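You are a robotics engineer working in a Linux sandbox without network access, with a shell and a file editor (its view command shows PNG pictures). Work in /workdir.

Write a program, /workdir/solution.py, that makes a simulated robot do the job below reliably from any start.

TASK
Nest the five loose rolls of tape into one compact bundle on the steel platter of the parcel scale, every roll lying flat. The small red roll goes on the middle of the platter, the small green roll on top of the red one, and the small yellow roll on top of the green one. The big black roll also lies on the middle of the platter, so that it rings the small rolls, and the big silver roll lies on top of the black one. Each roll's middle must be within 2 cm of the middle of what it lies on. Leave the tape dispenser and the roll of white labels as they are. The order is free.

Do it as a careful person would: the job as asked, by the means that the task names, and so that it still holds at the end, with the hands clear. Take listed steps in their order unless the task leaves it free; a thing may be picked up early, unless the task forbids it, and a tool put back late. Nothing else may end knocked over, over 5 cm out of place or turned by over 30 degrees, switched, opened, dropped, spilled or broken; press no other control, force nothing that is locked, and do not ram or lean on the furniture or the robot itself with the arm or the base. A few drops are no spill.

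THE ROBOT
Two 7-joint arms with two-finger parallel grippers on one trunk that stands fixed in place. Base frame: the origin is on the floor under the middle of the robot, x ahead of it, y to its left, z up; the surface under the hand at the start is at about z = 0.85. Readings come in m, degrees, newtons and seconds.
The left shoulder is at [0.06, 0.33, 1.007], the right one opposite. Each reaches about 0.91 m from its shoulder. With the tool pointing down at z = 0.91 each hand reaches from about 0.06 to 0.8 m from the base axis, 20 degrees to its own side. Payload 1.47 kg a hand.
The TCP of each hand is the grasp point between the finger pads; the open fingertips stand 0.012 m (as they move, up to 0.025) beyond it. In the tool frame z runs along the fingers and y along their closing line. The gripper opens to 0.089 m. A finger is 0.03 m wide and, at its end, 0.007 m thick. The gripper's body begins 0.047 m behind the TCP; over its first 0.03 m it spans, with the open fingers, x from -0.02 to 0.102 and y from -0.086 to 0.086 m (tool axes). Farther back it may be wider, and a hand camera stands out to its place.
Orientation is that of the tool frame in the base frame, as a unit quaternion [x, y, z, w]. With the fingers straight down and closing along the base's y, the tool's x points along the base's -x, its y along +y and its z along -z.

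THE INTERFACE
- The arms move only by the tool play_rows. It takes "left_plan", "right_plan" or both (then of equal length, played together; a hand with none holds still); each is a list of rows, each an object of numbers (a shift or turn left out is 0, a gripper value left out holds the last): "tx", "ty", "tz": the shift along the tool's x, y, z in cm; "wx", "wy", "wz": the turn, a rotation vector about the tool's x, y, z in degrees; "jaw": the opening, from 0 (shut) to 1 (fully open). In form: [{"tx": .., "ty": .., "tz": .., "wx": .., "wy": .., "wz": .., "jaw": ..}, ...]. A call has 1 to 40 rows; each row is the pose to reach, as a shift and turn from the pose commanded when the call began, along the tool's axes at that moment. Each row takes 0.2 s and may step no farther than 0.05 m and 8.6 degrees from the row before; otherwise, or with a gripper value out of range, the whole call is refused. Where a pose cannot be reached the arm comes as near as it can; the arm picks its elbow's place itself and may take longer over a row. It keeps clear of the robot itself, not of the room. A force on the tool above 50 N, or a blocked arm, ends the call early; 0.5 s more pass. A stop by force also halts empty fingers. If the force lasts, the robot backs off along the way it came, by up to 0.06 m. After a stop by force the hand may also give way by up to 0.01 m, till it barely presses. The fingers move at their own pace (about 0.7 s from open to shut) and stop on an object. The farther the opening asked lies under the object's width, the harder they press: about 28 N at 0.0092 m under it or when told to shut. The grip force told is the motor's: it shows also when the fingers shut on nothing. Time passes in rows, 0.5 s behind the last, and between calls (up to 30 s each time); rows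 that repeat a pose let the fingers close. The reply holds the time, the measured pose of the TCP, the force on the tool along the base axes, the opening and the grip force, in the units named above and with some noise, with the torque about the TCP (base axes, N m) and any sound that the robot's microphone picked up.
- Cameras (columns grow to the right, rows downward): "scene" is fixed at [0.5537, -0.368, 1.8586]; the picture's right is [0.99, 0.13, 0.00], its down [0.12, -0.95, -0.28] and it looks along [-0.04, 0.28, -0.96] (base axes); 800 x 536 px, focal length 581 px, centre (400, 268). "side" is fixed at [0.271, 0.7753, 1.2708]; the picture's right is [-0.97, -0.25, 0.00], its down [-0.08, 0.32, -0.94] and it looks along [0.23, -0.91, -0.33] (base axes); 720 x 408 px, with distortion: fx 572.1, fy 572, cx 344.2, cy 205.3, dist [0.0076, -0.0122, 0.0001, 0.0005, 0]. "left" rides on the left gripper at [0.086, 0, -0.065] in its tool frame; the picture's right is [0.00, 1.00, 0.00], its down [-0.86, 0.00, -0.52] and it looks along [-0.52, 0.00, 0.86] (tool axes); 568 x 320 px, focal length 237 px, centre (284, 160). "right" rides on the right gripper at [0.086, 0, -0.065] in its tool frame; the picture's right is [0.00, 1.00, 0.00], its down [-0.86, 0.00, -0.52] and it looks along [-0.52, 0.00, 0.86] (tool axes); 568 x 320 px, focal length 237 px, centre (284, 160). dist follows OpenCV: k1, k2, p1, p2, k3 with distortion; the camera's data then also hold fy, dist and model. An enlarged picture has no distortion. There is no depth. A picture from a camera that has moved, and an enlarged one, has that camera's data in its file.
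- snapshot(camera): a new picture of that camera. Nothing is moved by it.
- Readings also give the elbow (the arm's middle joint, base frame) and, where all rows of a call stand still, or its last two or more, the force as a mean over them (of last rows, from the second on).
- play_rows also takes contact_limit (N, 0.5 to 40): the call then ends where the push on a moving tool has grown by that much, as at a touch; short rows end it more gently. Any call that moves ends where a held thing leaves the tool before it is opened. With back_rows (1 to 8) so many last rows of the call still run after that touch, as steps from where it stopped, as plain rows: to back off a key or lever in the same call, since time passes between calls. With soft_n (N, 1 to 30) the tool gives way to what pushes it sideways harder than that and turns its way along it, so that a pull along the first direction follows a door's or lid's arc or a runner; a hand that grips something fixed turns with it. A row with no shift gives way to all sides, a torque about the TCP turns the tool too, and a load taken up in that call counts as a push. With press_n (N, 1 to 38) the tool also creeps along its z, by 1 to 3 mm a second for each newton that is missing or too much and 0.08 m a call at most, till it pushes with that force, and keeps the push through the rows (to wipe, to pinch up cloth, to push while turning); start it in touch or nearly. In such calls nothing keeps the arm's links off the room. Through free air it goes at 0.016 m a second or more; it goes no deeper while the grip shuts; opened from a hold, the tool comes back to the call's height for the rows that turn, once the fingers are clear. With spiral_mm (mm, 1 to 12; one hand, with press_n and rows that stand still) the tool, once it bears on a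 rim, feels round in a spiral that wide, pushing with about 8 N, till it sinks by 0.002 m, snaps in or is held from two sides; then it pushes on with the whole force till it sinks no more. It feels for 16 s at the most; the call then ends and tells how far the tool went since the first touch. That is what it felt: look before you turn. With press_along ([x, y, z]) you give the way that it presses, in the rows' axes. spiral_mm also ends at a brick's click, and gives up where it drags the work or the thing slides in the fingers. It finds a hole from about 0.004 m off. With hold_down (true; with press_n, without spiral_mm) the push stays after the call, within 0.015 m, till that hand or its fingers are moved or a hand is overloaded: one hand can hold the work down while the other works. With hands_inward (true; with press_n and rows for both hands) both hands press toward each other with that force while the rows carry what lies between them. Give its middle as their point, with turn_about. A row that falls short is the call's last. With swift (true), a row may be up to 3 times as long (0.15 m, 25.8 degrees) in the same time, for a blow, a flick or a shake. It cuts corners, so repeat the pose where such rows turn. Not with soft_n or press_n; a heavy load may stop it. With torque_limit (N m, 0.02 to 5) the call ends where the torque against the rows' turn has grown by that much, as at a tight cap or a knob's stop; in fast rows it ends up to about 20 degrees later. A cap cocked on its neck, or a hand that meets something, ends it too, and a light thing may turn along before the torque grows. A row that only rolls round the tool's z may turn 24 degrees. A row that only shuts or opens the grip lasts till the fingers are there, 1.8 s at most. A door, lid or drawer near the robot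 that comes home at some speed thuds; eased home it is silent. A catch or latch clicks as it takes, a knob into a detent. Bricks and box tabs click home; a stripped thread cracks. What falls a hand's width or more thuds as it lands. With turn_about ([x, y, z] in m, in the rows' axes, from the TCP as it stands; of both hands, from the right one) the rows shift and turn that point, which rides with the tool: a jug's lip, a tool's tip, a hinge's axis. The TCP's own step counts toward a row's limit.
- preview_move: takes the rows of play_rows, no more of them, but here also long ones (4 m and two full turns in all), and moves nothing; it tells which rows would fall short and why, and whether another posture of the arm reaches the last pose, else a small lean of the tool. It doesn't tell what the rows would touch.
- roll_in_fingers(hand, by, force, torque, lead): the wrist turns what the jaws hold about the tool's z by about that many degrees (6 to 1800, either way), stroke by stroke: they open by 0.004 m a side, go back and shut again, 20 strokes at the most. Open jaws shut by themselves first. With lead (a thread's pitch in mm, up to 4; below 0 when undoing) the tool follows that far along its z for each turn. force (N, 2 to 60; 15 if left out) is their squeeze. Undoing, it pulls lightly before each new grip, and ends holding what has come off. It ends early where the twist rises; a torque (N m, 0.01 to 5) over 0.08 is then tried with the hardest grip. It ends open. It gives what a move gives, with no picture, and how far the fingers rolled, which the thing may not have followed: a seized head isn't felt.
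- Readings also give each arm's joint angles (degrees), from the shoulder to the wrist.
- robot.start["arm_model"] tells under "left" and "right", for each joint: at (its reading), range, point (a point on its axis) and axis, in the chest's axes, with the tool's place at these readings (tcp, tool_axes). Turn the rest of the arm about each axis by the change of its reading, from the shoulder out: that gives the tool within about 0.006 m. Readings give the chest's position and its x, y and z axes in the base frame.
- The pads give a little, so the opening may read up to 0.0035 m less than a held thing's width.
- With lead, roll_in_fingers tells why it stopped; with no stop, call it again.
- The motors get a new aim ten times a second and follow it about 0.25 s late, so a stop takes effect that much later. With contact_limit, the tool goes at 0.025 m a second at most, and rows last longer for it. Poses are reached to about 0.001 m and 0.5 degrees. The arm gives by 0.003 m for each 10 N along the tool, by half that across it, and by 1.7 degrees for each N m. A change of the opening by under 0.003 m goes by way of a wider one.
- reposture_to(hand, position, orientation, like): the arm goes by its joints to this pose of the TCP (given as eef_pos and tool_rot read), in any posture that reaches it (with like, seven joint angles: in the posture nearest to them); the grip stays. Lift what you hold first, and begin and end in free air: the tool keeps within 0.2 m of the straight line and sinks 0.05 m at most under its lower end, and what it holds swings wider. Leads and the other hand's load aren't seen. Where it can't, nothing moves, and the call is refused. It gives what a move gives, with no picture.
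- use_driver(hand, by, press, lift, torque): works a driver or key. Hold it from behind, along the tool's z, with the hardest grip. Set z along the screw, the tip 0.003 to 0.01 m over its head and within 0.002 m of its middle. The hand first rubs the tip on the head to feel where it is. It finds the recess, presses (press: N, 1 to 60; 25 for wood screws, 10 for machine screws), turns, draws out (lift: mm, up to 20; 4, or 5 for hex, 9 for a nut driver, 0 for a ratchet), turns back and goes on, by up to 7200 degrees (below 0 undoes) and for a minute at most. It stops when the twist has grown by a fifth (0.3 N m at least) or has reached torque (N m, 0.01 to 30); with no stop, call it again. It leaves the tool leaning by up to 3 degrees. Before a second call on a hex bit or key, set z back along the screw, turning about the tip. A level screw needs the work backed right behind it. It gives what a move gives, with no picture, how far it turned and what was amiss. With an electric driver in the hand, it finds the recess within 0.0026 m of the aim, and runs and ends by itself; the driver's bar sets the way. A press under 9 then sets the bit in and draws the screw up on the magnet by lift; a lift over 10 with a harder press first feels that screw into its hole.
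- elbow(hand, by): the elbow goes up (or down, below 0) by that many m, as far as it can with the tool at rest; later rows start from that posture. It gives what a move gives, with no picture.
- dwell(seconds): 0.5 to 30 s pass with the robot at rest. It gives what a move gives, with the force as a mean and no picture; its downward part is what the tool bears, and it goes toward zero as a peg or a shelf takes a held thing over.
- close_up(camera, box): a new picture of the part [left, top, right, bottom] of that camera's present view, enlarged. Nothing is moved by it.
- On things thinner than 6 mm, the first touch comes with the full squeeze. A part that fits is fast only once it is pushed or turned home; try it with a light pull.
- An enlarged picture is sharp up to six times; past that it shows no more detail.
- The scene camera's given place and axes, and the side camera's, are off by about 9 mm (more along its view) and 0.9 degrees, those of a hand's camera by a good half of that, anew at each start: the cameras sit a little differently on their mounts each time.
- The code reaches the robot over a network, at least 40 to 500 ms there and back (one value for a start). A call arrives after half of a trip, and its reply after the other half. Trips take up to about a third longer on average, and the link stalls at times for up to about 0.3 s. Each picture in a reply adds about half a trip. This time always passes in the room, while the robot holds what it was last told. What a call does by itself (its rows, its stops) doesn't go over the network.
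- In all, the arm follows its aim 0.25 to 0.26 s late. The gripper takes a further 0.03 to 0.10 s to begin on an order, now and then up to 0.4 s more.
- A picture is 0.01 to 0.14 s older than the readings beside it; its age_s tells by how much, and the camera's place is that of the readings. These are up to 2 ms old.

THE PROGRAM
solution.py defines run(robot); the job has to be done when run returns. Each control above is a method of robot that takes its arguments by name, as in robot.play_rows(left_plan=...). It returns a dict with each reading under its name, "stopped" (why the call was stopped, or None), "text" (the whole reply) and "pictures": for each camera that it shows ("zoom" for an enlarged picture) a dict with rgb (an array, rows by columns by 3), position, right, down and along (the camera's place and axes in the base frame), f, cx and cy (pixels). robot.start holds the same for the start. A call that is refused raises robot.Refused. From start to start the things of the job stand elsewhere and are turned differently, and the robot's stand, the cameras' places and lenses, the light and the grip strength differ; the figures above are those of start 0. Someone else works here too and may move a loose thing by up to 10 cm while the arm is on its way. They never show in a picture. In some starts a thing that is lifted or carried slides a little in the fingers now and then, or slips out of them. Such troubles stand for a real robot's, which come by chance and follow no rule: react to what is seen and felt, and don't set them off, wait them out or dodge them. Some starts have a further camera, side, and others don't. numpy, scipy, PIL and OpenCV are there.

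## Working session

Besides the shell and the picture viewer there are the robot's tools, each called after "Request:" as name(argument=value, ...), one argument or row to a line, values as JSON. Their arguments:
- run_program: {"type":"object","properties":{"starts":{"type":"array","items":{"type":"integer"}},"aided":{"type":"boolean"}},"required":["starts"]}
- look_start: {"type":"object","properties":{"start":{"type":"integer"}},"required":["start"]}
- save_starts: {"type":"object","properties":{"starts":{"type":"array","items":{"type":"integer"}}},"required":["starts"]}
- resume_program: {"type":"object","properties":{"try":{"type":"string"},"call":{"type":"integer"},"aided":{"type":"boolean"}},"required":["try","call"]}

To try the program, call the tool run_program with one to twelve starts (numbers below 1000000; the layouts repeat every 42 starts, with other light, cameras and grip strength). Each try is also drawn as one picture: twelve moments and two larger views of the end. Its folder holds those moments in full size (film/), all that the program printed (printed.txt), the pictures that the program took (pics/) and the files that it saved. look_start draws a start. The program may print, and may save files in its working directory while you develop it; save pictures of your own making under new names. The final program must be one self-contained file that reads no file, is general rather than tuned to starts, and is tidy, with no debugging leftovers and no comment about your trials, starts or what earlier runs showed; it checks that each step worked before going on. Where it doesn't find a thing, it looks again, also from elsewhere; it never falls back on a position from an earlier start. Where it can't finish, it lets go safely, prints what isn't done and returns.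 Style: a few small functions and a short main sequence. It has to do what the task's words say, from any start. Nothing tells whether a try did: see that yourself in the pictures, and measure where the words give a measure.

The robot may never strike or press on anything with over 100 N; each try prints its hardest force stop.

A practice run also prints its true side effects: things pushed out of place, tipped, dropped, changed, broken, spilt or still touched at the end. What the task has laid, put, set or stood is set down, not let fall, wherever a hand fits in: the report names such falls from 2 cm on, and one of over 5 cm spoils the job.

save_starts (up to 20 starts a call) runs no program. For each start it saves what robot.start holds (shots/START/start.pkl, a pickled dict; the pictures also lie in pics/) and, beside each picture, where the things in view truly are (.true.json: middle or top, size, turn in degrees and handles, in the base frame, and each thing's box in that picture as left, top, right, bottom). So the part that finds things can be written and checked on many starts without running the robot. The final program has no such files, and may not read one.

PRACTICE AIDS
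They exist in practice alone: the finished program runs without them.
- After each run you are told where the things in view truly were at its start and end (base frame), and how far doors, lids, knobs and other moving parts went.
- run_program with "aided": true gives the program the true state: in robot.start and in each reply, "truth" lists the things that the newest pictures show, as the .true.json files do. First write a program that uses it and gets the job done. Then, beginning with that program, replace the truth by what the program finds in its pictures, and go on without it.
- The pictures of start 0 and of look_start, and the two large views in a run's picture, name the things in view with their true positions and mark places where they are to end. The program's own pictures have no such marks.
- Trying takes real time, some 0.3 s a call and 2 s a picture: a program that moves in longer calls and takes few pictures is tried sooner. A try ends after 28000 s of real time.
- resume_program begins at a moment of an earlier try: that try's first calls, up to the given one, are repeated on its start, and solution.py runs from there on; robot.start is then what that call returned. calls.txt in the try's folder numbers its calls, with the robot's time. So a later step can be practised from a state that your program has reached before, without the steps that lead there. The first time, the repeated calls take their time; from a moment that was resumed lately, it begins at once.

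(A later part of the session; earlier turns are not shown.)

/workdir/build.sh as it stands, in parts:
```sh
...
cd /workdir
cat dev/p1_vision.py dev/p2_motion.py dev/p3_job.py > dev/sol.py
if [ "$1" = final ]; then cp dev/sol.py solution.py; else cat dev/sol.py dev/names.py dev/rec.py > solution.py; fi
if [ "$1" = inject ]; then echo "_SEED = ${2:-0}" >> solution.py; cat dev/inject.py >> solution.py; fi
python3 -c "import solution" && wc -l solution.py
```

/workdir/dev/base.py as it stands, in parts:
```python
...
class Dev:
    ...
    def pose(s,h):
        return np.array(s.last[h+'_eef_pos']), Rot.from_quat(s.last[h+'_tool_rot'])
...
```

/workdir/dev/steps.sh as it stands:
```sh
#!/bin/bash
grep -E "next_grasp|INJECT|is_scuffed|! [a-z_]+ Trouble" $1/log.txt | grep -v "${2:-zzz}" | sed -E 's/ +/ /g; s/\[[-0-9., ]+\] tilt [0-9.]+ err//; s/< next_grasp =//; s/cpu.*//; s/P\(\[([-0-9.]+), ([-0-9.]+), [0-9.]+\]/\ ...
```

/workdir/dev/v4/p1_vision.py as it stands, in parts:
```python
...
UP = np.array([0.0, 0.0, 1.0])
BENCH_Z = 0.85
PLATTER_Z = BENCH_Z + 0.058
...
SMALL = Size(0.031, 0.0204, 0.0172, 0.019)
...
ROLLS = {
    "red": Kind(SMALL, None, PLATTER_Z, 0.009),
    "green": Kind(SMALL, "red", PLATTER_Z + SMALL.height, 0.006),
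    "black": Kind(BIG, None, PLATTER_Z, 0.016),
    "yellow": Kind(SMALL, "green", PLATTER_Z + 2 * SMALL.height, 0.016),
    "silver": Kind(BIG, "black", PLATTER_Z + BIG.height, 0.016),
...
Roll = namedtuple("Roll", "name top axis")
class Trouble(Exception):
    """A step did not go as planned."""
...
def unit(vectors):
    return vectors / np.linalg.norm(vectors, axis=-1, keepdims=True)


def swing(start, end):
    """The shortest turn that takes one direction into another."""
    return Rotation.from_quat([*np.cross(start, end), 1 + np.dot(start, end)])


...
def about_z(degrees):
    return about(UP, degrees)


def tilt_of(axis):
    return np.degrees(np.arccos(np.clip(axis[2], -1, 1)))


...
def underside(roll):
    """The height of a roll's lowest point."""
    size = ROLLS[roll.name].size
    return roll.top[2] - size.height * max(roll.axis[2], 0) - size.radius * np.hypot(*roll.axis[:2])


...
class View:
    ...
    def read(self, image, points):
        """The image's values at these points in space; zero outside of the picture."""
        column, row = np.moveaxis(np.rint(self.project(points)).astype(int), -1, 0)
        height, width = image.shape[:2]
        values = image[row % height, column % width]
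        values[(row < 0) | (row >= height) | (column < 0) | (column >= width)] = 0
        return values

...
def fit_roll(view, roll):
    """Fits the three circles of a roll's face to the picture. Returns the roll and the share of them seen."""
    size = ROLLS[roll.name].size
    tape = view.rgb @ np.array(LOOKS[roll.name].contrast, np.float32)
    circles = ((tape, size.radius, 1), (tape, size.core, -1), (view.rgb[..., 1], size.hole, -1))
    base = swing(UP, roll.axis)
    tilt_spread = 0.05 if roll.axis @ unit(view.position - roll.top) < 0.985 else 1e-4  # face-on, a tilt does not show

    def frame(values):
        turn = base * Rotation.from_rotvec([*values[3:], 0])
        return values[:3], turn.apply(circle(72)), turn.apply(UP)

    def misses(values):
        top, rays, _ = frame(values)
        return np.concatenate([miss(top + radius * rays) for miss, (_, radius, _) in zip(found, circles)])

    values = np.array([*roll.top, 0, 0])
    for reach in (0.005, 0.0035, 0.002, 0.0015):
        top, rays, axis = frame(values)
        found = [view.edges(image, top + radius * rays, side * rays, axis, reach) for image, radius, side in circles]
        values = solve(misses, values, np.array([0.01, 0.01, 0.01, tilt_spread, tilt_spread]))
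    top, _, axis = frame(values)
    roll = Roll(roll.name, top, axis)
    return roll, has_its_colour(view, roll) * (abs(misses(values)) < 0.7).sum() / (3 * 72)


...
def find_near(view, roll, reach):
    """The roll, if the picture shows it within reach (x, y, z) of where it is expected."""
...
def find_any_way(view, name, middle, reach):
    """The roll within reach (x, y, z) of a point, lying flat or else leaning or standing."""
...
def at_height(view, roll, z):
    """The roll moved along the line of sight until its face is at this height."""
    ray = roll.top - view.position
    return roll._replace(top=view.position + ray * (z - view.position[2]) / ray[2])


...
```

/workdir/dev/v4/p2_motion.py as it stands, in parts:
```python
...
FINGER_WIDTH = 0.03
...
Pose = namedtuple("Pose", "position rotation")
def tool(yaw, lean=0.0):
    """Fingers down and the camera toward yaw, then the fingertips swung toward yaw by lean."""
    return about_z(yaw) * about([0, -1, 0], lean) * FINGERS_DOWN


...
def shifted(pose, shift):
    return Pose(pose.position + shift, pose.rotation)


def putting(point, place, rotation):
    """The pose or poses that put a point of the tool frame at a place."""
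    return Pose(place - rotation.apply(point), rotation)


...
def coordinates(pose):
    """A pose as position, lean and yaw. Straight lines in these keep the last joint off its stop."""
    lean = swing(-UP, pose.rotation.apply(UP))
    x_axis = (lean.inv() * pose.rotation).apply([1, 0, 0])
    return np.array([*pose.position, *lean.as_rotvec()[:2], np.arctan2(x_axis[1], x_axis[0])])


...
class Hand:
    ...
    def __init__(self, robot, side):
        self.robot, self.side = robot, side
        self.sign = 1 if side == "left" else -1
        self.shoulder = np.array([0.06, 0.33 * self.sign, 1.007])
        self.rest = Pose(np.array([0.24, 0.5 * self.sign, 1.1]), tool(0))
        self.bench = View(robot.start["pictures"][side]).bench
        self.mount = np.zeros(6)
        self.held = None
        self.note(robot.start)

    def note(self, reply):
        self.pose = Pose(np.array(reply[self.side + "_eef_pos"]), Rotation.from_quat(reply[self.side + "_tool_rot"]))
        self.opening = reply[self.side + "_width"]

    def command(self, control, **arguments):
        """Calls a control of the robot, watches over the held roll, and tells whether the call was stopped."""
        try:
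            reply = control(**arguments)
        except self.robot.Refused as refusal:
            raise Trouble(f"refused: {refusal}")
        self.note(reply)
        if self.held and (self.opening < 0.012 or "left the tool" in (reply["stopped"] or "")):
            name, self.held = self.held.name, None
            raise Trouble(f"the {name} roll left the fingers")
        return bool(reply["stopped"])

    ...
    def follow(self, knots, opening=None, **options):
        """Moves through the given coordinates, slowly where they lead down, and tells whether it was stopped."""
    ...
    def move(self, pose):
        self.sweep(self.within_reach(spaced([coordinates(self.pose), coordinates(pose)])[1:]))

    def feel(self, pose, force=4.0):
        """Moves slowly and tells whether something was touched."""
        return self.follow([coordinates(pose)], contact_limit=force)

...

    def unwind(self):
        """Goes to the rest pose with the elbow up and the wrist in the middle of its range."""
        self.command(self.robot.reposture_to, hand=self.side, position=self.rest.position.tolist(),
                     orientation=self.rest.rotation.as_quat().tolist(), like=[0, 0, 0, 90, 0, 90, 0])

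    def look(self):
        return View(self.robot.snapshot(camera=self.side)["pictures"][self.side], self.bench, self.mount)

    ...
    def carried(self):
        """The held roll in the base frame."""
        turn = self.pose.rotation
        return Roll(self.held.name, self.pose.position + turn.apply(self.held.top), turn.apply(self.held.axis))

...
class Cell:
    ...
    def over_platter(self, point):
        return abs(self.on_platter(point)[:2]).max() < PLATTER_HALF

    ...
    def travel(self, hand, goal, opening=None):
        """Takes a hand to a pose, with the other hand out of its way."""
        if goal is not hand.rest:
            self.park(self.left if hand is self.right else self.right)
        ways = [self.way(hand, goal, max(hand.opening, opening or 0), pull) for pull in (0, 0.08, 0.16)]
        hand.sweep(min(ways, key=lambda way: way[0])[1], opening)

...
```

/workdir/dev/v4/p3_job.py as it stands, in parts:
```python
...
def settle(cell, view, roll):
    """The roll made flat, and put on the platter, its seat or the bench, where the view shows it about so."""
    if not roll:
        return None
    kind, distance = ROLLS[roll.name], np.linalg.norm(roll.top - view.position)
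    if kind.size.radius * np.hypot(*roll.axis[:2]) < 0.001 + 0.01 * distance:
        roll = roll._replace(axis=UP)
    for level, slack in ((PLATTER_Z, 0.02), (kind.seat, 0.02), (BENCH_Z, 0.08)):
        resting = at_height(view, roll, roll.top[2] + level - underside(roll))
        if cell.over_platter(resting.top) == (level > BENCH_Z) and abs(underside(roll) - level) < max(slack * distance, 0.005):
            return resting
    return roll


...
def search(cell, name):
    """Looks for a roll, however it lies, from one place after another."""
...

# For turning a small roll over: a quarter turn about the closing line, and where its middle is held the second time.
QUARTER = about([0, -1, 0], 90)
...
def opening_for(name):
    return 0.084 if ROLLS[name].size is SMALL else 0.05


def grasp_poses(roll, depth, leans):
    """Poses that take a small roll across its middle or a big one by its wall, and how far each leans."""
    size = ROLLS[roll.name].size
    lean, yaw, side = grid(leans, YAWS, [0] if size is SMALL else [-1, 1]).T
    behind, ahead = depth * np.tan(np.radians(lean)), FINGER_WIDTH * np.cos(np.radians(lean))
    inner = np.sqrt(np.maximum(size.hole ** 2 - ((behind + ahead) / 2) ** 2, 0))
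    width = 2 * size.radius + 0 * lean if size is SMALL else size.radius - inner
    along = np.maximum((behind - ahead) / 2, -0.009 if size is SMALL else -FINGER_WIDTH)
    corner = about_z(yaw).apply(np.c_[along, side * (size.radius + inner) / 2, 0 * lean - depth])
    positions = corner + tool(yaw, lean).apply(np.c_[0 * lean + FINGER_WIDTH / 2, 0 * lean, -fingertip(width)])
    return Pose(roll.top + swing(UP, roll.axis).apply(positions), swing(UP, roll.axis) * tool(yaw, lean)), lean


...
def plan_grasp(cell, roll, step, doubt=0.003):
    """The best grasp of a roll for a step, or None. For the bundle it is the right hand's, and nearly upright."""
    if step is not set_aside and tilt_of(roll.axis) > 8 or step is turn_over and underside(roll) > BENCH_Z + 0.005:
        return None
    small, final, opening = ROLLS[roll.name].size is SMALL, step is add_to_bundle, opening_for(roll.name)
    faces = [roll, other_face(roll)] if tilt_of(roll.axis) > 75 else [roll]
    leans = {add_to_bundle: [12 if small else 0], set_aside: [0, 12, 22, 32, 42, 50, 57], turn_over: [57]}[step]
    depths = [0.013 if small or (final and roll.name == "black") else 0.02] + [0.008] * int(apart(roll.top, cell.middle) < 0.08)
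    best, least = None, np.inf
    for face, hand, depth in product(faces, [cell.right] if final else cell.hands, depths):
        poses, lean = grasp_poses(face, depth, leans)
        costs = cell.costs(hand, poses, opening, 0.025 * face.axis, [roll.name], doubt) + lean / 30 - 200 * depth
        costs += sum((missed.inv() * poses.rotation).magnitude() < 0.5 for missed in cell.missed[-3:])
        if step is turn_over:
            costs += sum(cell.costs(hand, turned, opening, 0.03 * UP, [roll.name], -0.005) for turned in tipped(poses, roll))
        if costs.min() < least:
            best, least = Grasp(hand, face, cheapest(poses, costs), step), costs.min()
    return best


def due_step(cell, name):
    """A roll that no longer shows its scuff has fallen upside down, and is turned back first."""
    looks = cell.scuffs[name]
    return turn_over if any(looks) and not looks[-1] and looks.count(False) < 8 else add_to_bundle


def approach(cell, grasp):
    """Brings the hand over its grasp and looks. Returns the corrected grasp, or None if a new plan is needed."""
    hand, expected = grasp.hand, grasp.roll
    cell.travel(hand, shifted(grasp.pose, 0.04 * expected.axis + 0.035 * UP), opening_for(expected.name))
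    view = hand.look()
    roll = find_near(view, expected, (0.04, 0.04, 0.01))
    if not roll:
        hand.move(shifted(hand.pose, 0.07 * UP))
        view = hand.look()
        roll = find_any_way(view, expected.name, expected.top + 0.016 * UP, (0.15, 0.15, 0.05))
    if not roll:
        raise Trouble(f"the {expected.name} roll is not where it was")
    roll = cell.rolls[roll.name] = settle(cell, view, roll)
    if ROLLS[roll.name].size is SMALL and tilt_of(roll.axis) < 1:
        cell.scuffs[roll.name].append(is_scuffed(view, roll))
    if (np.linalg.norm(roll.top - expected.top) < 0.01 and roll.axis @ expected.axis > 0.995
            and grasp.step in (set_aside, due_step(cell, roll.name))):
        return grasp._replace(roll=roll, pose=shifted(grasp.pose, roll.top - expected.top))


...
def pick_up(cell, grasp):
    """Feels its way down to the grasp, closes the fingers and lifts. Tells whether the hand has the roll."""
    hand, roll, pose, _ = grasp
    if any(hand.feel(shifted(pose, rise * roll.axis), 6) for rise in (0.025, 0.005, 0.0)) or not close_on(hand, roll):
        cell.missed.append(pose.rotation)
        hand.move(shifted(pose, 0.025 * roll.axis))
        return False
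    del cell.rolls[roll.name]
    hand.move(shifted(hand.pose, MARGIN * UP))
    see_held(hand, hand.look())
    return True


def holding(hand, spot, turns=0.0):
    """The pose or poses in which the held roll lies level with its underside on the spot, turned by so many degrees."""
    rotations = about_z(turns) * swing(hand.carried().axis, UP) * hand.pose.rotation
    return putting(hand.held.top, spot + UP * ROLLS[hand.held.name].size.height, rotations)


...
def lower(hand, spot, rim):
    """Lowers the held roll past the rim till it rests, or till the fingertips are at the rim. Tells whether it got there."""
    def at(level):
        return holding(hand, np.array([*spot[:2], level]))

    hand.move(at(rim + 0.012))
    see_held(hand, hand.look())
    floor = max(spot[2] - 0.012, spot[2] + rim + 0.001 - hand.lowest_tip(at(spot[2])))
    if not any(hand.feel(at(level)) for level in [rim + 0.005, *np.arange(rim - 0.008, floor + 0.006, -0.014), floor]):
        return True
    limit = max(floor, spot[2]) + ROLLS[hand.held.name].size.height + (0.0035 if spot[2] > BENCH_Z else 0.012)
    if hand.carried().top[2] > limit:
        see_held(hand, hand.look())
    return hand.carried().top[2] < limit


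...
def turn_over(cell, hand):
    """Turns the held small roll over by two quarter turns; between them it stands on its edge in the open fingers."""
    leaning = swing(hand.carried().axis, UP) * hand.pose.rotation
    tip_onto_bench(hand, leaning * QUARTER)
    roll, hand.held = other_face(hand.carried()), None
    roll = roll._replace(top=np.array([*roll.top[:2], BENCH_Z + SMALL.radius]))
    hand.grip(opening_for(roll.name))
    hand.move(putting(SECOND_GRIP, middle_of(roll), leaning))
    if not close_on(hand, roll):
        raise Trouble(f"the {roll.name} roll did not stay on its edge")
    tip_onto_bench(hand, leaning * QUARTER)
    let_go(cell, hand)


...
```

View /workdir/runs/014_start126/film.png

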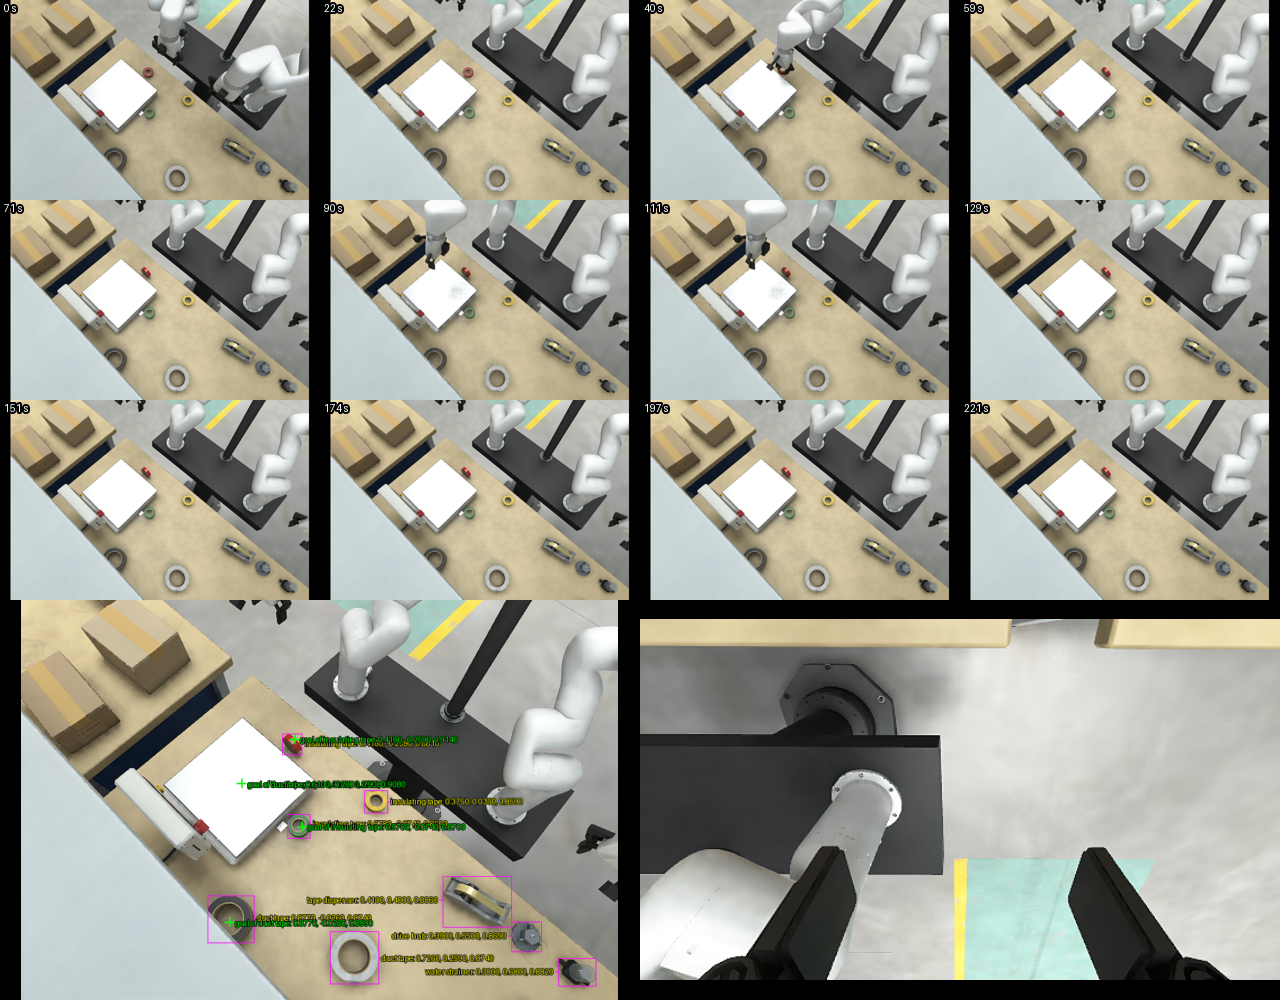

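```bash
cd /workdir && dev/steps.sh runs/014_start126 | head -14; grep -m3 "find_by_platter red\|fit_platter" runs/014_start126/log.txt | cut -c1-200; dev/steps.sh runs/014_start145 | head -24
```

```text
 21.7  (right, red( [6.2, 2.4, 0.5] ttilt 0), 0.4097 -0.2536 lean 12 yaw -0), add_to_bundle)  [True]
 39.7 INJECT drop red [-0.171 0.015 0.046]
 41.2 ! add_to_bundle Trouble the red roll left the fingers (injected)
 51.5 ! next_grasp Trouble no hand can take the red roll
 64.9 ! next_grasp Trouble no hand can take the red roll
 76.8 ! next_grasp Trouble no hand can take the red roll
 88.0 ! next_grasp Trouble no hand can take the red roll
 99.2 ! next_grasp Trouble no hand can take the red roll
 110.8 ! next_grasp Trouble no hand can take the red roll
 122.4 ! next_grasp Trouble no hand can take the red roll
 134.0 ! next_grasp Trouble no hand can take the red roll
 145.4 ! next_grasp Trouble no hand can take the red roll
 157.2 ! next_grasp Trouble no hand can take the red roll
  17.8     < fit_platter  = ([0.6099, -0.2691, 0.0075], [-0.0057, 0.0027, 0.0023, 0.0115, -0.0197, 0.0112], 0.6556) cpu 0.3
  51.5   < find_by_platter red = red([0.424, -0.2597, 0.8811] tilt 89.6 err [17.5, -0.7, 0.1] ttilt 90) cpu 2.0
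  64.9   < find_by_platter red = red([0.4242, -0.2598, 0.8811] tilt 89.7 err [17.7, -0.9, 0.0] ttilt 90) cpu 0.1

 24.4  (right, red( [-3.1, -1.3, 0.5] ttilt 0), 0.4393 -0.0743 lean 12 yaw -0), add_to_bundle)  [True]
 49.8  (right, green( [-5.6, -3.5, 0.5] ttilt 0), 0.7088 -0.0237 lean 12 yaw -10), add_to_bundle)  [True]
 66.2 INJECT drop green [-0.023 0.005 0.063]
 67.7 ! add_to_bundle Trouble the green roll left the fingers (injected)
 80.3  (right, green( [-0.8, -0.3, 0.9] ttilt 26), 0.6123 -0.2621 lean 25 yaw -10), set_aside) 
 118.9  (right, green( [-3.1, -1.7, 0.5] ttilt 0), 0.4394 -0.033 lean 12 yaw -70), add_to_bundle)  [True]
 147.4  (right, black( [-4.6, -2.2, -0.0] ttilt 0), 0.6187 -0.0504 lean 0 yaw -70), add_to_bundle) 
 160.3 INJECT drop black [-0.085 0.163 0.082]
 161.9 ! add_to_bundle Trouble the black roll left the fingers (injected)
 203.7  (left, black( [-3.9, -2.3, 1.0] ttilt 43), 0.5778 -0.0958 lean 44 yaw 19), set_aside) 
 234.9  (right, black( [-5.0, -3.1, -0.0] ttilt 0), 0.6557 -0.0224 lean 0 yaw 20), add_to_bundle) 
 255.3  (right, black( [59.9, 7.6, 0.0] ttilt 0), 0.6085 0.0532 lean 0 yaw 50), add_to_bundle) 
 259.0  (right, black( [-0.9, -0.2, 0.0] ttilt 0), 0.5478 0.0454 lean 0 yaw 50), add_to_bundle) 
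 273.1 INJECT drop black [-0.024 0.14 0.099]
 274.6 ! add_to_bundle Trouble the black roll left the fingers (injected)
 290.9  (right, black( [-3.6, -4.6, -0.0] ttilt 180), 0.5521 0.0576 lean 0 yaw -70), add_to_bundle) 
 317.8  (right, yellow( [-2.3, -5.2, 0.5] ttilt 0), 0.5258 0.1648 lean 12 yaw -40), add_to_bundle)  [True]
 334.7 INJECT drop yellow [-0.065 0.167 0.046]
 336.2 ! add_to_bundle Trouble the yellow roll left the fingers (injected)
 348.1  (right, yellow( [-4.7, -2.7, 0.5] ttilt 180), 0.5888 -0.0301 lean 12 yaw -70), add_to_bundle)  [False]
 355.1  (right, yellow( [-1.5, 0.3, 0.5] ttilt 180), 0.5936 -0.0314 lean 0 yaw -70), set_aside)  [False]
 374.9  (left, yellow( [-1.8, -0.3, 0.5] ttilt 180), 0.5132 0.0719 lean 57 yaw -10), turn_over)  [False]
 419.3  (left, yellow( [1.3, -6.7, 0.5] ttilt 0), 0.5123 0.0556 lean 57 yaw -10), turn_over)  [True]
```

```bash
cd /workdir && python3 - <<'E'
import re
def sub(path, old, new):
    s=open(path).read(); assert s.count(old)==1,(path,old,s.count(old)); open(path,'w').write(s.replace(old,new))
V,M,J='dev/p1_vision.py','dev/p2_motion.py','dev/p3_job.py'
sub(V,'''    """The roll moved along the line of sight until its face is at this height."""
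    ray = roll.top - view.position
    return roll._replace(top=view.position + ray * (z - view.position[2]) / ray[2])
''','''    """The roll moved until its face is at this height, mostly along the line of sight, where its place is least sure."""
    ray = unit(roll.top - view.position)
    way = UP + 15 * ray[2] * ray
    return roll._replace(top=roll.top + way * (z - roll.top[2]) / way[2])
''')
sub(V,'''    roll = Roll(roll.name, top, axis)
''','''    roll = Roll(roll.name, top, axis * np.sign(axis @ (view.position - top)))
''')
sub(M,'''    def unwind(self):
        """Goes to the rest pose with the elbow up and the wrist in the middle of its range."""
        self.command(self.robot.reposture_to, hand=self.side, position=self.rest.position.tolist(),
                     orientation=self.rest.rotation.as_quat().tolist(), like=[0, 0, 0, 90, 0, 90, 0])
''','''    def reposture(self, pose):
        """Goes to a pose with the elbow up and the wrist in the middle of its range."""
        self.command(self.robot.reposture_to, hand=self.side, position=pose.position.tolist(),
                     orientation=pose.rotation.as_quat().tolist(), like=[0, 0, 0, 90, 0, 90, 0])

    def unwind(self):
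        """Goes to rest in that posture. A wrist that has flipped over needs a roomier pose to turn back."""
        try:
            self.reposture(self.rest)
        except Trouble:
            roomy = Pose(self.rest.position + [0.1, 0, 0.1], tool(0, 20))
            self.follow([coordinates(roomy)])
            self.reposture(roomy)
            self.reposture(self.rest)
''')
sub(J,'''    for level, slack in ((PLATTER_Z, 0.02), (kind.seat, 0.02), (BENCH_Z, 0.08)):
        resting = at_height(view, roll, roll.top[2] + level - underside(roll))
        if cell.over_platter(resting.top) == (level > BENCH_Z) and abs(underside(roll) - level) < max(slack * distance, 0.005):
''','''    tight, loose = max(0.02 * distance, 0.005), max(0.08 * distance, 0.017)
    for level, slack in ((PLATTER_Z, tight), (kind.seat, tight), (BENCH_Z, loose)):
        resting = at_height(view, roll, roll.top[2] + level - underside(roll))
        if cell.over_platter(resting.top) == (level > BENCH_Z) and abs(underside(roll) - level) < slack:
''')
sub(J,'''    along = np.maximum((behind - ahead) / 2, -0.009 if size is SMALL else -FINGER_WIDTH)
''','''    along = np.clip((behind - ahead) / 2, -0.009 if size is SMALL else -FINGER_WIDTH, 0.008)
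''')
sub(J,'''def grasp_poses(roll, depth, leans):''','''def way_in(roll):
    """The direction from which the fingers come at a roll."""
    return UP if ROLLS[roll.name].size is SMALL and tilt_of(roll.axis) > 75 else roll.axis


def grasp_poses(roll, depth, leans):''')
sub(J,'''set_aside: [0, 12, 22, 32, 42, 50, 57], turn_over: [57]}[step]''','''set_aside: [0, 12, 22, 32, 42, 50, MOST_LEAN] + [72, 85] * small,
             turn_over: [MOST_LEAN]}[step]''')
sub(J,'''0.025 * face.axis, [roll.name], doubt)''','''0.025 * way_in(face), [roll.name], doubt)''')
sub(J,'''# For turning a small roll over:''','''MOST_LEAN = 57  # with its fingertips at the bench, a hand that leans more touches it with its body

# For turning a small roll over:''')
sub(J,'''    cell.travel(hand, shifted(grasp.pose, 0.04 * expected.axis + 0.035 * UP), opening_for(expected.name))
    view = hand.look()
    roll = find_near(view, expected, (0.04, 0.04, 0.01))
    if not roll:
        hand.move(shifted(hand.pose, 0.07 * UP))
        view = hand.look()
        roll = find_any_way(view, expected.name, expected.top + 0.016 * UP, (0.15, 0.15, 0.05))
    if not roll:
        raise Trouble(f"the {expected.name} roll is not where it was")
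    roll = cell.rolls[roll.name] = settle(cell, view, roll)
    if ROLLS[roll.name].size is SMALL and tilt_of(roll.axis) < 1:
''','''    cell.travel(hand, shifted(grasp.pose, 0.04 * way_in(expected) + 0.035 * UP), opening_for(expected.name))
    view = hand.look()
    seen = find_near(view, expected, (0.04, 0.04, 0.01))
    if not seen:
        hand.move(shifted(hand.pose, 0.07 * UP))
        view = hand.look()
        seen = find_any_way(view, expected.name, expected.top + 0.016 * UP, (0.15, 0.15, 0.05))
    if not seen:
        raise Trouble(f"the {expected.name} roll is not where it was")
    roll = cell.rolls[seen.name] = settle(cell, view, seen)
    if hand is cell.left:  # its camera was not measured at the platter
        hand.mount[:3] += view.axes @ (roll.top - seen.top)
    if ROLLS[roll.name].size is SMALL and tilt_of(roll.axis) < 1 and grasp.step is not turn_over:
''')
sub(J,'''hand.feel(shifted(pose, rise * roll.axis), 6)''','''hand.feel(shifted(pose, rise * way_in(roll)), 6)''')
sub(J,'''        hand.move(shifted(pose, 0.025 * roll.axis))''','''        hand.move(shifted(pose, 0.025 * way_in(roll)))''')
sub(J,'''    """The pose or poses in which the held roll lies level with its underside on the spot, turned by so many degrees."""
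    rotations = about_z(turns) * swing(hand.carried().axis, UP) * hand.pose.rotation
    return putting(hand.held.top, spot + UP * ROLLS[hand.held.name].size.height, rotations)
''','''    """The pose or poses in which the held roll rests on the spot, as level as may be, turned by so many degrees."""
    level = swing(hand.carried().axis, UP) * hand.pose.rotation
    lean = swing(-UP, level.apply(UP))
    excess = lean ** (1 - MOST_LEAN / max(np.degrees(lean.magnitude()), MOST_LEAN))
    roll = Roll(hand.held.name, spot, excess.apply(UP))
    return putting(hand.held.top, spot + UP * (spot[2] - underside(roll)), about_z(turns) * excess.inv() * level)
''')
sub(J,'''(0.0035 if spot[2] > BENCH_Z else 0.012)''','''(0.0035 if spot[2] > BENCH_Z else 0.016)''')
sub(J,'''    leaning = swing(hand.carried().axis, UP) * hand.pose.rotation
    tip_onto''','''    cell.scuffs[hand.held.name].append(True)
    leaning = swing(hand.carried().axis, UP) * hand.pose.rotation
    tip_onto''')
E
python3 -c "import scipy; print(scipy.__version__)"; ./build.sh && cat dev/mock.py | head -30; (time python3 dev/mock.py 0 7 2>&1 | tail -8)
```

```text
1.16.1
1268 solution.py
"""kinematic mock: vision replaced by truth; checks planning and step limits"""
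import sys, pickle, time, importlib, numpy as np
sys.path.insert(0,'/workdir')
from scipy.spatial.transform import Rotation as Rot
import solution as S
NAMED=pickle.load(open('/workdir/dev/named.pkl','rb'))
class Refused(Exception): pass
class Mock:
    offline=True; Refused=Refused
    def __init__(s,n):
        s.start=pickle.load(open(f'/workdir/shots/{n}/start.pkl','rb')); s.t=0
        s.pose={h:(np.array(s.start[h+'_eef_pos']),Rot.from_quat(s.start[h+'_tool_rot'])) for h in('left','right')}
        s.w={'left':.089,'right':.089}; s.held={}
        s.platter=np.array(NAMED[n]['platter'])
        s.rolls={k:S.Roll(k,np.r_[NAMED[n][k][:2],.85+S.ROLLS[k].size.height],S.UP) for k in S.ORDER}
        s.minlow=[]
    def reply(s,stopped=None):
        r={'t':s.t,'stopped':stopped,'text':''}
        for h,(p,R) in s.pose.items():
            r.update({h+'_eef_pos':p.tolist(),h+'_tool_rot':R.as_quat().tolist(),h+'_width':round(s.w[h],4),h+'_ft_force':[0,0,0],h+'_joint angles':[0],h+'_elbow':[0,0,0]})
        return r
    def reposture_to(s,hand,position,orientation,like):
        s.pose[hand]=(np.array(position),Rot.from_quat(orientation)); s.t+=3; return s.reply()
    def snapshot(s,camera):
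        pic=dict(s.start['pictures'][camera]); s.t+=.2
        if camera in s.pose:
            p,R=s.pose[camera]; pic['position']=p+R.apply([.086,0,-.065])
        return {'pictures':{camera:pic}}
    def support(s,r):
        z=.908 if abs(r.top[:2]-s.platter[:2]).max()<.15 else .85
All five rolls are nested on the platter.
sim 222.7534507507281 cpu 5.2
0 time 5.4 ['r 0', 'g 0', 'b 0', 'b 4', 'y 5', 's 0', 's -0']
    r red 12 -0 a | r green 12 100 a | r black 50 30 s | r black 0 30 a | r yellow 12 30 a | l silver 0 0 s | r silver 0 0 a
All five rolls are nested on the platter.
sim 233.95345075072808 cpu 9.8
7 time 5.4 ['r 0', 'g 0', 'b 0', 'b 4', 'y 5', 's 0', 's -0']
    r red 12 -0 a | r green 12 -0 a | l black 12 10 s | r black 0 0 a | r yellow 12 -0 a | l silver 0 0 s | r silver 0 0 a
real	0m12.523s
user	0m9.750s
sys	0m0.204s
```

```bash
cd /workdir && python3 - <<'E'
def sub(path, old, new):
    s=open(path).read(); assert s.count(old)==1,(path,old,s.count(old)); open(path,'w').write(s.replace(old,new))
J='dev/p3_job.py'
sub(J,'''    lean = swing(-UP, level.apply(UP))
    excess = lean ** (1 - MOST_LEAN / max(np.degrees(lean.magnitude()), MOST_LEAN))
''','''    lean = swing(-UP, level.apply(UP)).as_rotvec(degrees=True)
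    excess = Rotation.from_rotvec(lean * (1 - MOST_LEAN / max(np.linalg.norm(lean), MOST_LEAN)), degrees=True)
''')
E
cat > dev/scuffstats.py <<'E'
import glob,re,sys,collections
c=collections.Counter()
for d in sorted(sum([glob.glob(p+'/log.txt') for p in sys.argv[1:]],[])):
    L=open(d).read().split('\n')
    for i,l in enumerate(L):
        if '< is_scuffed' in l:
            j=i-1
            while 'ttilt' not in L[j]: j-=1
            tt=int(float(re.findall(r'ttilt ([0-9.]+)',L[j])[0]))
            k=i
            while '> approach' not in L[k]: k-=1
            m=re.search(r'\((left|right), (\w+).*lean (\d+).*, (\w+)\)$',L[k])
            res='True' in l
            c[(m[1],'lean>25' if int(m[3])>25 else 'upright',tt>90,res)]+=1
            if res==(tt>90) and m[4]!='turn_over': print(d,l.split()[0],m.groups(),tt,res)
for k in sorted(c): print(k,c[k])
E
python3 dev/scuffstats.py 'runs/01[1-4]*'
```

```text
runs/011_start44/log.txt 59.1 ('right', 'red', '12', 'add_to_bundle') 180 True
runs/011_start44/log.txt 60.6 ('right', 'red', '12', 'add_to_bundle') 180 True
runs/011_start44/log.txt 172.8 ('right', 'yellow', '0', 'set_aside') 180 True
runs/011_start47/log.txt 310.4 ('right', 'yellow', '0', 'set_aside') 180 True
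runs/011_start53/log.txt 74.0 ('right', 'red', '12', 'add_to_bundle') 0 False
runs/011_start53/log.txt 75.6 ('right', 'red', '12', 'set_aside') 0 False
runs/012_start58/log.txt 28.2 ('right', 'red', '12', 'add_to_bundle') 0 False
runs/012_start58/log.txt 30.0 ('right', 'red', '0', 'set_aside') 0 False
runs/013_start58/log.txt 28.5 ('right', 'red', '12', 'add_to_bundle') 0 False
runs/013_start58/log.txt 30.4 ('right', 'red', '0', 'set_aside') 0 False
runs/014_start127/log.txt 481.7 ('left', 'yellow', '0', 'set_aside') 0 False
runs/014_start130/log.txt 399.4 ('left', 'yellow', '0', 'set_aside') 0 False
('left', 'lean>25', False, False) 1
('left', 'lean>25', False, True) 15
('left', 'lean>25', True, False) 27
('left', 'lean>25', True, True) 5
('left', 'upright', False, False) 2
('left', 'upright', False, True) 13
('left', 'upright', True, False) 9
('right', 'lean>25', False, True) 7
('right', 'lean>25', True, False) 9
('right', 'upright', False, False) 6
('right', 'upright', False, True) 134
('right', 'upright', True, False) 54
('right', 'upright', True, True) 4
```

```bash
cd /workdir && python3 - <<'E'
def sub(path, old, new):
    s=open(path).read(); assert s.count(old)==1,(path,old,s.count(old)); open(path,'w').write(s.replace(old,new))
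V,M,J='dev/p1_vision.py','dev/p2_motion.py','dev/p3_job.py'
sub(M,'''        self.held = None
        self.note(robot.start)''','''        self.held = None
        self.lost = set()
        self.note(robot.start)''')
sub(M,'''            name, self.held = self.held.name, None
''','''            name, self.held = self.held.name, None
            self.lost.add(name)
''')
sub(J,'''    """A roll that no longer shows its scuff has fallen upside down, and is turned back first."""
    looks = cell.scuffs[name]
    return turn_over if any(looks) and not looks[-1] and looks.count(False) < 8 else add_to_bundle
''','''    """A roll that has fallen and no longer shows its scuff lies upside down, and is turned back first."""
    looks = cell.scuffs[name] if name in cell.left.lost | cell.right.lost else []
    return turn_over if any(looks) and not looks[-1] and looks.count(False) < 8 else add_to_bundle
''')
sub('dev/inject.py','''                name, self.held = self.held.name, None
''','''                name, self.held = self.held.name, None
                self.lost.add(name)
''')
E
./build.sh inject 2
```

```text
1315 solution.py
```

Request:
run_program(
  starts=[126,138,145,128,131,133],
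  aided=true,
)

```text
start 126: the program ran to its end; ended at 573 s after 361 calls; force stops 0; side effects: none; picture: runs/017_start126/film.png
truly, at the start (base frame, m): insulating tape middle [0.402, -0.256, 0.859], turned 118.0 degrees; parcel scale platter top [0.61, -0.27, 0.908], turned -90.0 degrees; insulating tape middle [0.578, -0.074, 0.859], turned -50.0 degrees; duct tape middle [0.877, -0.026, 0.874], turned 142.0 degrees; insulating tape middle [0.375, 0.035, 0.859], turned 48.0 degrees; duct tape middle [0.726, 0.259, 0.874], turned 130.0 degrees; parcel scale pan middle [0.61, -0.27, 0.904], slid to -0.0 (shut -0.002, open 0.012); tape dispenser middle [0.41, 0.4, 0.886], turned -80.0 degrees; parcel scale power switch middle [0.767, -0.2, 1.025], turned to 90.0 degrees (shut 0.0, open 90.0)
truly, at the end (base frame, m): insulating tape middle [0.61, -0.271, 0.917], turned 156.0 degrees; parcel scale platter top [0.61, -0.27, 0.908], turned -90.0 degrees; insulating tape middle [0.608, -0.271, 0.936], turned -49.0 degrees; duct tape middle [0.606, -0.271, 0.932], turned 172.0 degrees; insulating tape middle [0.606, -0.269, 0.955], turned 49.0 degrees; duct tape middle [0.604, -0.27, 0.98], turned 122.0 degrees; drive hub middle [0.39, 0.55, 0.869], turned 90.0 degrees; tape dispenser middle [0.41, 0.4, 0.886], turned -80.0 degrees; water strainer middle [0.38, 0.68, 0.882], turned 90.0 degrees; label printer print button middle [0.624, 0.628, 0.922], slid to -0.0 (shut 0.0, open 0.004)
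truly, parts that move: parcel scale pan slides from -2 (shut) to 12 (open) mm: -0 at the start, -0 to 0.6 on the way, 0.4 at the end; parcel scale power switch turns from 0 (shut) to 90 (open) degrees: 90 at the start, 90 to 90 on the way, 90 at the end; label printer print button slides from 0 (shut) to 4 (open) mm: -0 at the start, -0 to -0 on the way, -0 at the end; parcel scale tare button slides from 0 (shut) to 4 (open) mm: -0 at the start, -0 to -0 on the way, -0 at the end; packing bench middle drawer slides from 0 (shut) to 382 (open) mm: 0 at the start, 0 to 0 on the way, 0 at the end; label printer lid turns from 0 (shut) to 88 (open) degrees: -0 at the start, -0 to -0 on the way, -0 at the end
the red roll left the fingers (injected)
the red roll left the fingers
the green roll left the fingers (injected)
the black roll left the fingers
the yellow roll left the fingers (injected)
the silver roll left the fingers (injected)
All five rolls are nested on the platter.
sim 573.0 cpu 39.7

start 138: the program ran to its end; ended at 528 s after 332 calls; force stops 0; side effects: none; picture: runs/017_start138/film.png
truly, at the start (base frame, m): insulating tape middle [0.514, -0.162, 0.859], turned -98.0 degrees; parcel scale platter top [0.71, -0.22, 0.908], turned -90.0 degrees; insulating tape middle [0.659, 0.167, 0.859], turned -21.0 degrees; duct tape middle [0.816, 0.042, 0.874], turned -146.0 degrees; insulating tape middle [0.45, 0.198, 0.859], turned -166.0 degrees; duct tape middle [0.823, 0.322, 0.874], turned -153.0 degrees; tape dispenser middle [0.51, 0.45, 0.886], turned -80.0 degrees; parcel scale pan middle [0.71, -0.22, 0.904], slid to -0.0 (shut -0.002, open 0.012)
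truly, at the end (base frame, m): insulating tape middle [0.707, -0.221, 0.917], turned -101.0 degrees; parcel scale platter top [0.71, -0.22, 0.908], turned -90.0 degrees; insulating tape middle [0.708, -0.222, 0.936], turned 89.0 degrees; duct tape middle [0.706, -0.222, 0.932], turned -118.0 degrees; insulating tape middle [0.705, -0.223, 0.955], turned -165.0 degrees; duct tape middle [0.705, -0.224, 0.98], turned -141.0 degrees; tape dispenser middle [0.51, 0.45, 0.886], turned -80.0 degrees; drive hub middle [0.49, 0.6, 0.869], turned 90.0 degrees; water strainer middle [0.48, 0.73, 0.882], turned 90.0 degrees
truly, parts that move: parcel scale pan slides from -2 (shut) to 12 (open) mm: -0 at the start, -0 to 0.4 on the way, 0.4 at the end; parcel scale tare button slides from 0 (shut) to 4 (open) mm: -0 at the start, -0 to -0 on the way, -0 at the end; parcel scale power switch turns from 0 (shut) to 90 (open) degrees: 90 at the start, 90 to 90 on the way, 90 at the end; packing bench top drawer slides from 0 (shut) to 382 (open) mm: 0 at the start, 0 to 0 on the way, 0 at the end; packing bench middle drawer slides from 0 (shut) to 382 (open) mm: 0 at the start, 0 to 0 on the way, 0 at the end; label printer print button slides from 0 (shut) to 4 (open) mm: -0 at the start, -0 to -0 on the way, -0 at the end
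the red roll left the fingers (injected)
the green roll left the fingers (injected)
the black roll left the fingers (injected)
the yellow roll left the fingers (injected)
All five rolls are nested on the platter.
sim 528.3 cpu 33.1

start 145: the program ran to its end; ended at 547 s after 323 calls; force stops 0; side effects: none; picture: runs/017_start145/film.png
truly, at the start (base frame, m): insulating tape middle [0.441, -0.073, 0.859], turned -48.0 degrees; parcel scale platter top [0.66, -0.27, 0.908], turned -90.0 degrees; insulating tape middle [0.713, -0.02, 0.859], turned -33.0 degrees; duct tape middle [0.58, -0.064, 0.874], turned -165.0 degrees; insulating tape middle [0.527, 0.171, 0.859], turned 31.0 degrees; duct tape middle [0.605, 0.312, 0.874], turned -96.0 degrees; parcel scale pan middle [0.66, -0.27, 0.904], slid to -0.0 (shut -0.002, open 0.012); tape dispenser middle [0.46, 0.4, 0.886], turned -80.0 degrees
truly, at the end (base frame, m): insulating tape middle [0.66, -0.268, 0.917], turned -47.0 degrees; parcel scale platter top [0.66, -0.27, 0.908], turned -90.0 degrees; insulating tape middle [0.66, -0.268, 0.936], turned -30.0 degrees; duct tape middle [0.662, -0.266, 0.932], turned -102.0 degrees; insulating tape middle [0.662, -0.265, 0.955], turned -110.0 degrees; duct tape middle [0.663, -0.265, 0.98], turned -92.0 degrees; drive hub middle [0.44, 0.55, 0.869], turned 90.0 degrees; tape dispenser middle [0.46, 0.4, 0.886], turned -80.0 degrees; water strainer middle [0.43, 0.68, 0.882], turned 90.0 degrees
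truly, parts that move: parcel scale pan slides from -2 (shut) to 12 (open) mm: -0 at the start, -0.3 to 0.4 on the way, 0.4 at the end; parcel scale tare button slides from 0 (shut) to 4 (open) mm: -0 at the start, -0 to -0 on the way, -0 at the end; parcel scale power switch turns from 0 (shut) to 90 (open) degrees: 90 at the start, 90 to 90 on the way, 90 at the end; packing bench top drawer slides from 0 (shut) to 382 (open) mm: 0 at the start, 0 to 0 on the way, 0 at the end; packing bench middle drawer slides from 0 (shut) to 382 (open) mm: 0 at the start, 0 to 0 on the way, 0 at the end; label printer print button slides from 0 (shut) to 4 (open) mm: -0 at the start, -0 to -0 on the way, -0 at the end; label printer label dial turns from 0 (shut) to 120 (open) degrees: 0 at the start, 0 to 0 on the way, 0 at the end
the green roll left the fingers (injected)
the black roll left the fingers (injected)
the black roll left the fingers (injected)
the yellow roll left the fingers (injected)
All five rolls are nested on the platter.
sim 547.3 cpu 68.2

start 128: the program ran to its end; ended at 602 s after 328 calls; force stops 0; side effects: none; picture: runs/017_start128/film.png
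truly, at the start (base frame, m): insulating tape middle [0.42, -0.064, 0.859], turned 25.0 degrees; parcel scale platter top [0.66, -0.17, 0.908], turned -90.0 degrees; insulating tape middle [0.51, 0.182, 0.859], turned 37.0 degrees; duct tape middle [0.633, 0.039, 0.874], turned -157.0 degrees; insulating tape middle [0.396, 0.28, 0.859], turned -157.0 degrees; duct tape middle [0.744, 0.391, 0.874], turned -154.0 degrees; tape dispenser middle [0.46, 0.5, 0.886], turned -80.0 degrees; parcel scale pan middle [0.66, -0.17, 0.904], slid to -0.0 (shut -0.002, open 0.012)
truly, at the end (base frame, m): insulating tape middle [0.66, -0.169, 0.917], turned 24.0 degrees; insulating tape middle [0.66, -0.168, 0.936], turned 31.0 degrees; duct tape middle [0.66, -0.169, 0.932], turned -95.0 degrees; insulating tape middle [0.659, -0.172, 0.955], turned 145.0 degrees; duct tape middle [0.659, -0.172, 0.98], turned -157.0 degrees; tape dispenser middle [0.46, 0.5, 0.886], turned -80.0 degrees; drive hub middle [0.44, 0.65, 0.869], turned 90.0 degrees; water strainer middle [0.43, 0.78, 0.882], turned 90.0 degrees; carton middle [0.56, -0.75, 0.915], turned -87.0 degrees
truly, parts that move: parcel scale pan slides from -2 (shut) to 12 (open) mm: -0 at the start, -0 to 0.4 on the way, 0.4 at the end; parcel scale power switch turns from 0 (shut) to 90 (open) degrees: 90 at the start, 90 to 90 on the way, 90 at the end; parcel scale tare button slides from 0 (shut) to 4 (open) mm: -0 at the start, -0 to -0 on the way, -0 at the end; packing bench top drawer slides from 0 (shut) to 382 (open) mm: 0 at the start, 0 to 0 on the way, 0 at the end; packing bench middle drawer slides from 0 (shut) to 382 (open) mm: 0 at the start, 0 to 0 on the way, 0 at the end
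the green roll left the fingers (injected)
the black roll left the fingers
the black roll left the fingers
the black roll left the fingers (injected)
the black roll is not where it was
the yellow roll left the fingers (injected)
All five rolls are nested on the platter.
sim 601.8 cpu 89.7

start 131: the program ran to its end; ended at 608 s after 364 calls; force stops 0; side effects: none; picture: runs/017_start131/film.png
truly, at the start (base frame, m): insulating tape middle [0.435, -0.181, 0.859], turned -178.0 degrees; parcel scale platter top [0.71, -0.27, 0.908], turned -90.0 degrees; insulating tape middle [0.541, -0.042, 0.859], turned 60.0 degrees; duct tape middle [0.834, -0.045, 0.874], turned 173.0 degrees; insulating tape middle [0.438, -0.011, 0.859], turned 110.0 degrees; duct tape middle [0.635, 0.236, 0.874], turned -164.0 degrees; parcel scale pan middle [0.71, -0.27, 0.904], slid to -0.0 (shut -0.002, open 0.012); tape dispenser middle [0.51, 0.4, 0.886], turned -80.0 degrees
truly, at the end (base frame, m): insulating tape middle [0.709, -0.272, 0.917], turned -178.0 degrees; parcel scale platter top [0.71, -0.27, 0.908], turned -90.0 degrees; insulating tape middle [0.709, -0.272, 0.936], turned -163.0 degrees; duct tape middle [0.709, -0.271, 0.932], turned -179.0 degrees; insulating tape middle [0.708, -0.272, 0.955], turned 175.0 degrees; duct tape middle [0.708, -0.273, 0.98], turned -178.0 degrees; tape dispenser middle [0.51, 0.4, 0.886], turned -80.0 degrees
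truly, parts that move: parcel scale pan slides from -2 (shut) to 12 (open) mm: -0 at the start, -0 to 0.4 on the way, 0.4 at the end; parcel scale tare button slides from 0 (shut) to 4 (open) mm: -0 at the start, -0 to -0 on the way, -0 at the end; parcel scale power switch turns from 0 (shut) to 90 (open) degrees: 90 at the start, 90 to 90 on the way, 90 at the end; packing bench top drawer slides from 0 (shut) to 382 (open) mm: 0 at the start, 0 to 0 on the way, 0 at the end; packing bench middle drawer slides from 0 (shut) to 382 (open) mm: 0 at the start, 0 to 0 on the way, 0 at the end
the green roll left the fingers (injected)
the black roll left the fingers (injected)
the black roll left the fingers (injected)
the yellow roll left the fingers (injected)
All five rolls are nested on the platter.
sim 608.2 cpu 55.5

start 133: the program ran to its end; ended at 463 s after 268 calls; force stops 0; side effects: none; picture: runs/017_start133/film.png
truly, at the start (base frame, m): insulating tape middle [0.557, -0.012, 0.859], turned -26.0 degrees; parcel scale platter top [0.61, -0.27, 0.908], turned -90.0 degrees; insulating tape middle [0.34, 0.174, 0.859], turned 104.0 degrees; duct tape middle [0.756, 0.035, 0.874], turned -90.0 degrees; insulating tape middle [0.508, 0.078, 0.859], turned -172.0 degrees; duct tape middle [0.579, 0.351, 0.874], turned 33.0 degrees; tape dispenser middle [0.41, 0.4, 0.886], turned -80.0 degrees; parcel scale pan middle [0.61, -0.27, 0.904], slid to -0.0 (shut -0.002, open 0.012); parcel scale power switch middle [0.767, -0.2, 1.025], turned to 90.0 degrees (shut 0.0, open 90.0)
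truly, at the end (base frame, m): insulating tape middle [0.611, -0.27, 0.917], turned -119.0 degrees; parcel scale platter top [0.61, -0.27, 0.908], turned -90.0 degrees; insulating tape middle [0.613, -0.27, 0.936], turned 104.0 degrees; duct tape middle [0.612, -0.271, 0.932], turned -119.0 degrees; insulating tape middle [0.61, -0.27, 0.955], turned -173.0 degrees; duct tape middle [0.612, -0.27, 0.98], turned 38.0 degrees; drive hub middle [0.39, 0.55, 0.869], turned 90.0 degrees; tape dispenser middle [0.41, 0.4, 0.886], turned -80.0 degrees; water strainer middle [0.38, 0.68, 0.882], turned 90.0 degrees; label printer print button middle [0.624, 0.628, 0.922], slid to -0.0 (shut 0.0, open 0.004)
truly, parts that move: parcel scale pan slides from -2 (shut) to 12 (open) mm: -0 at the start, -0 to 0.4 on the way, 0.4 at the end; parcel scale power switch turns from 0 (shut) to 90 (open) degrees: 90 at the start, 90 to 90 on the way, 90 at the end; label printer print button slides from 0 (shut) to 4 (open) mm: -0 at the start, -0 to -0 on the way, -0 at the end; parcel scale tare button slides from 0 (shut) to 4 (open) mm: -0 at the start, -0 to -0 on the way, -0 at the end; packing bench top drawer slides from 0 (shut) to 382 (open) mm: 0 at the start, 0 to 0 on the way, 0 at the end; packing bench middle drawer slides from 0 (shut) to 382 (open) mm: 0 at the start, 0 to 0 on the way, 0 at the end; label printer label dial turns from 0 (shut) to 120 (open) degrees: 0 at the start, 0 to 0 on the way, 0 at the end
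the red roll left the fingers (injected)
the black roll left the fingers (injected)
All five rolls are nested on the platter.
sim 462.6 cpu 28.3
```

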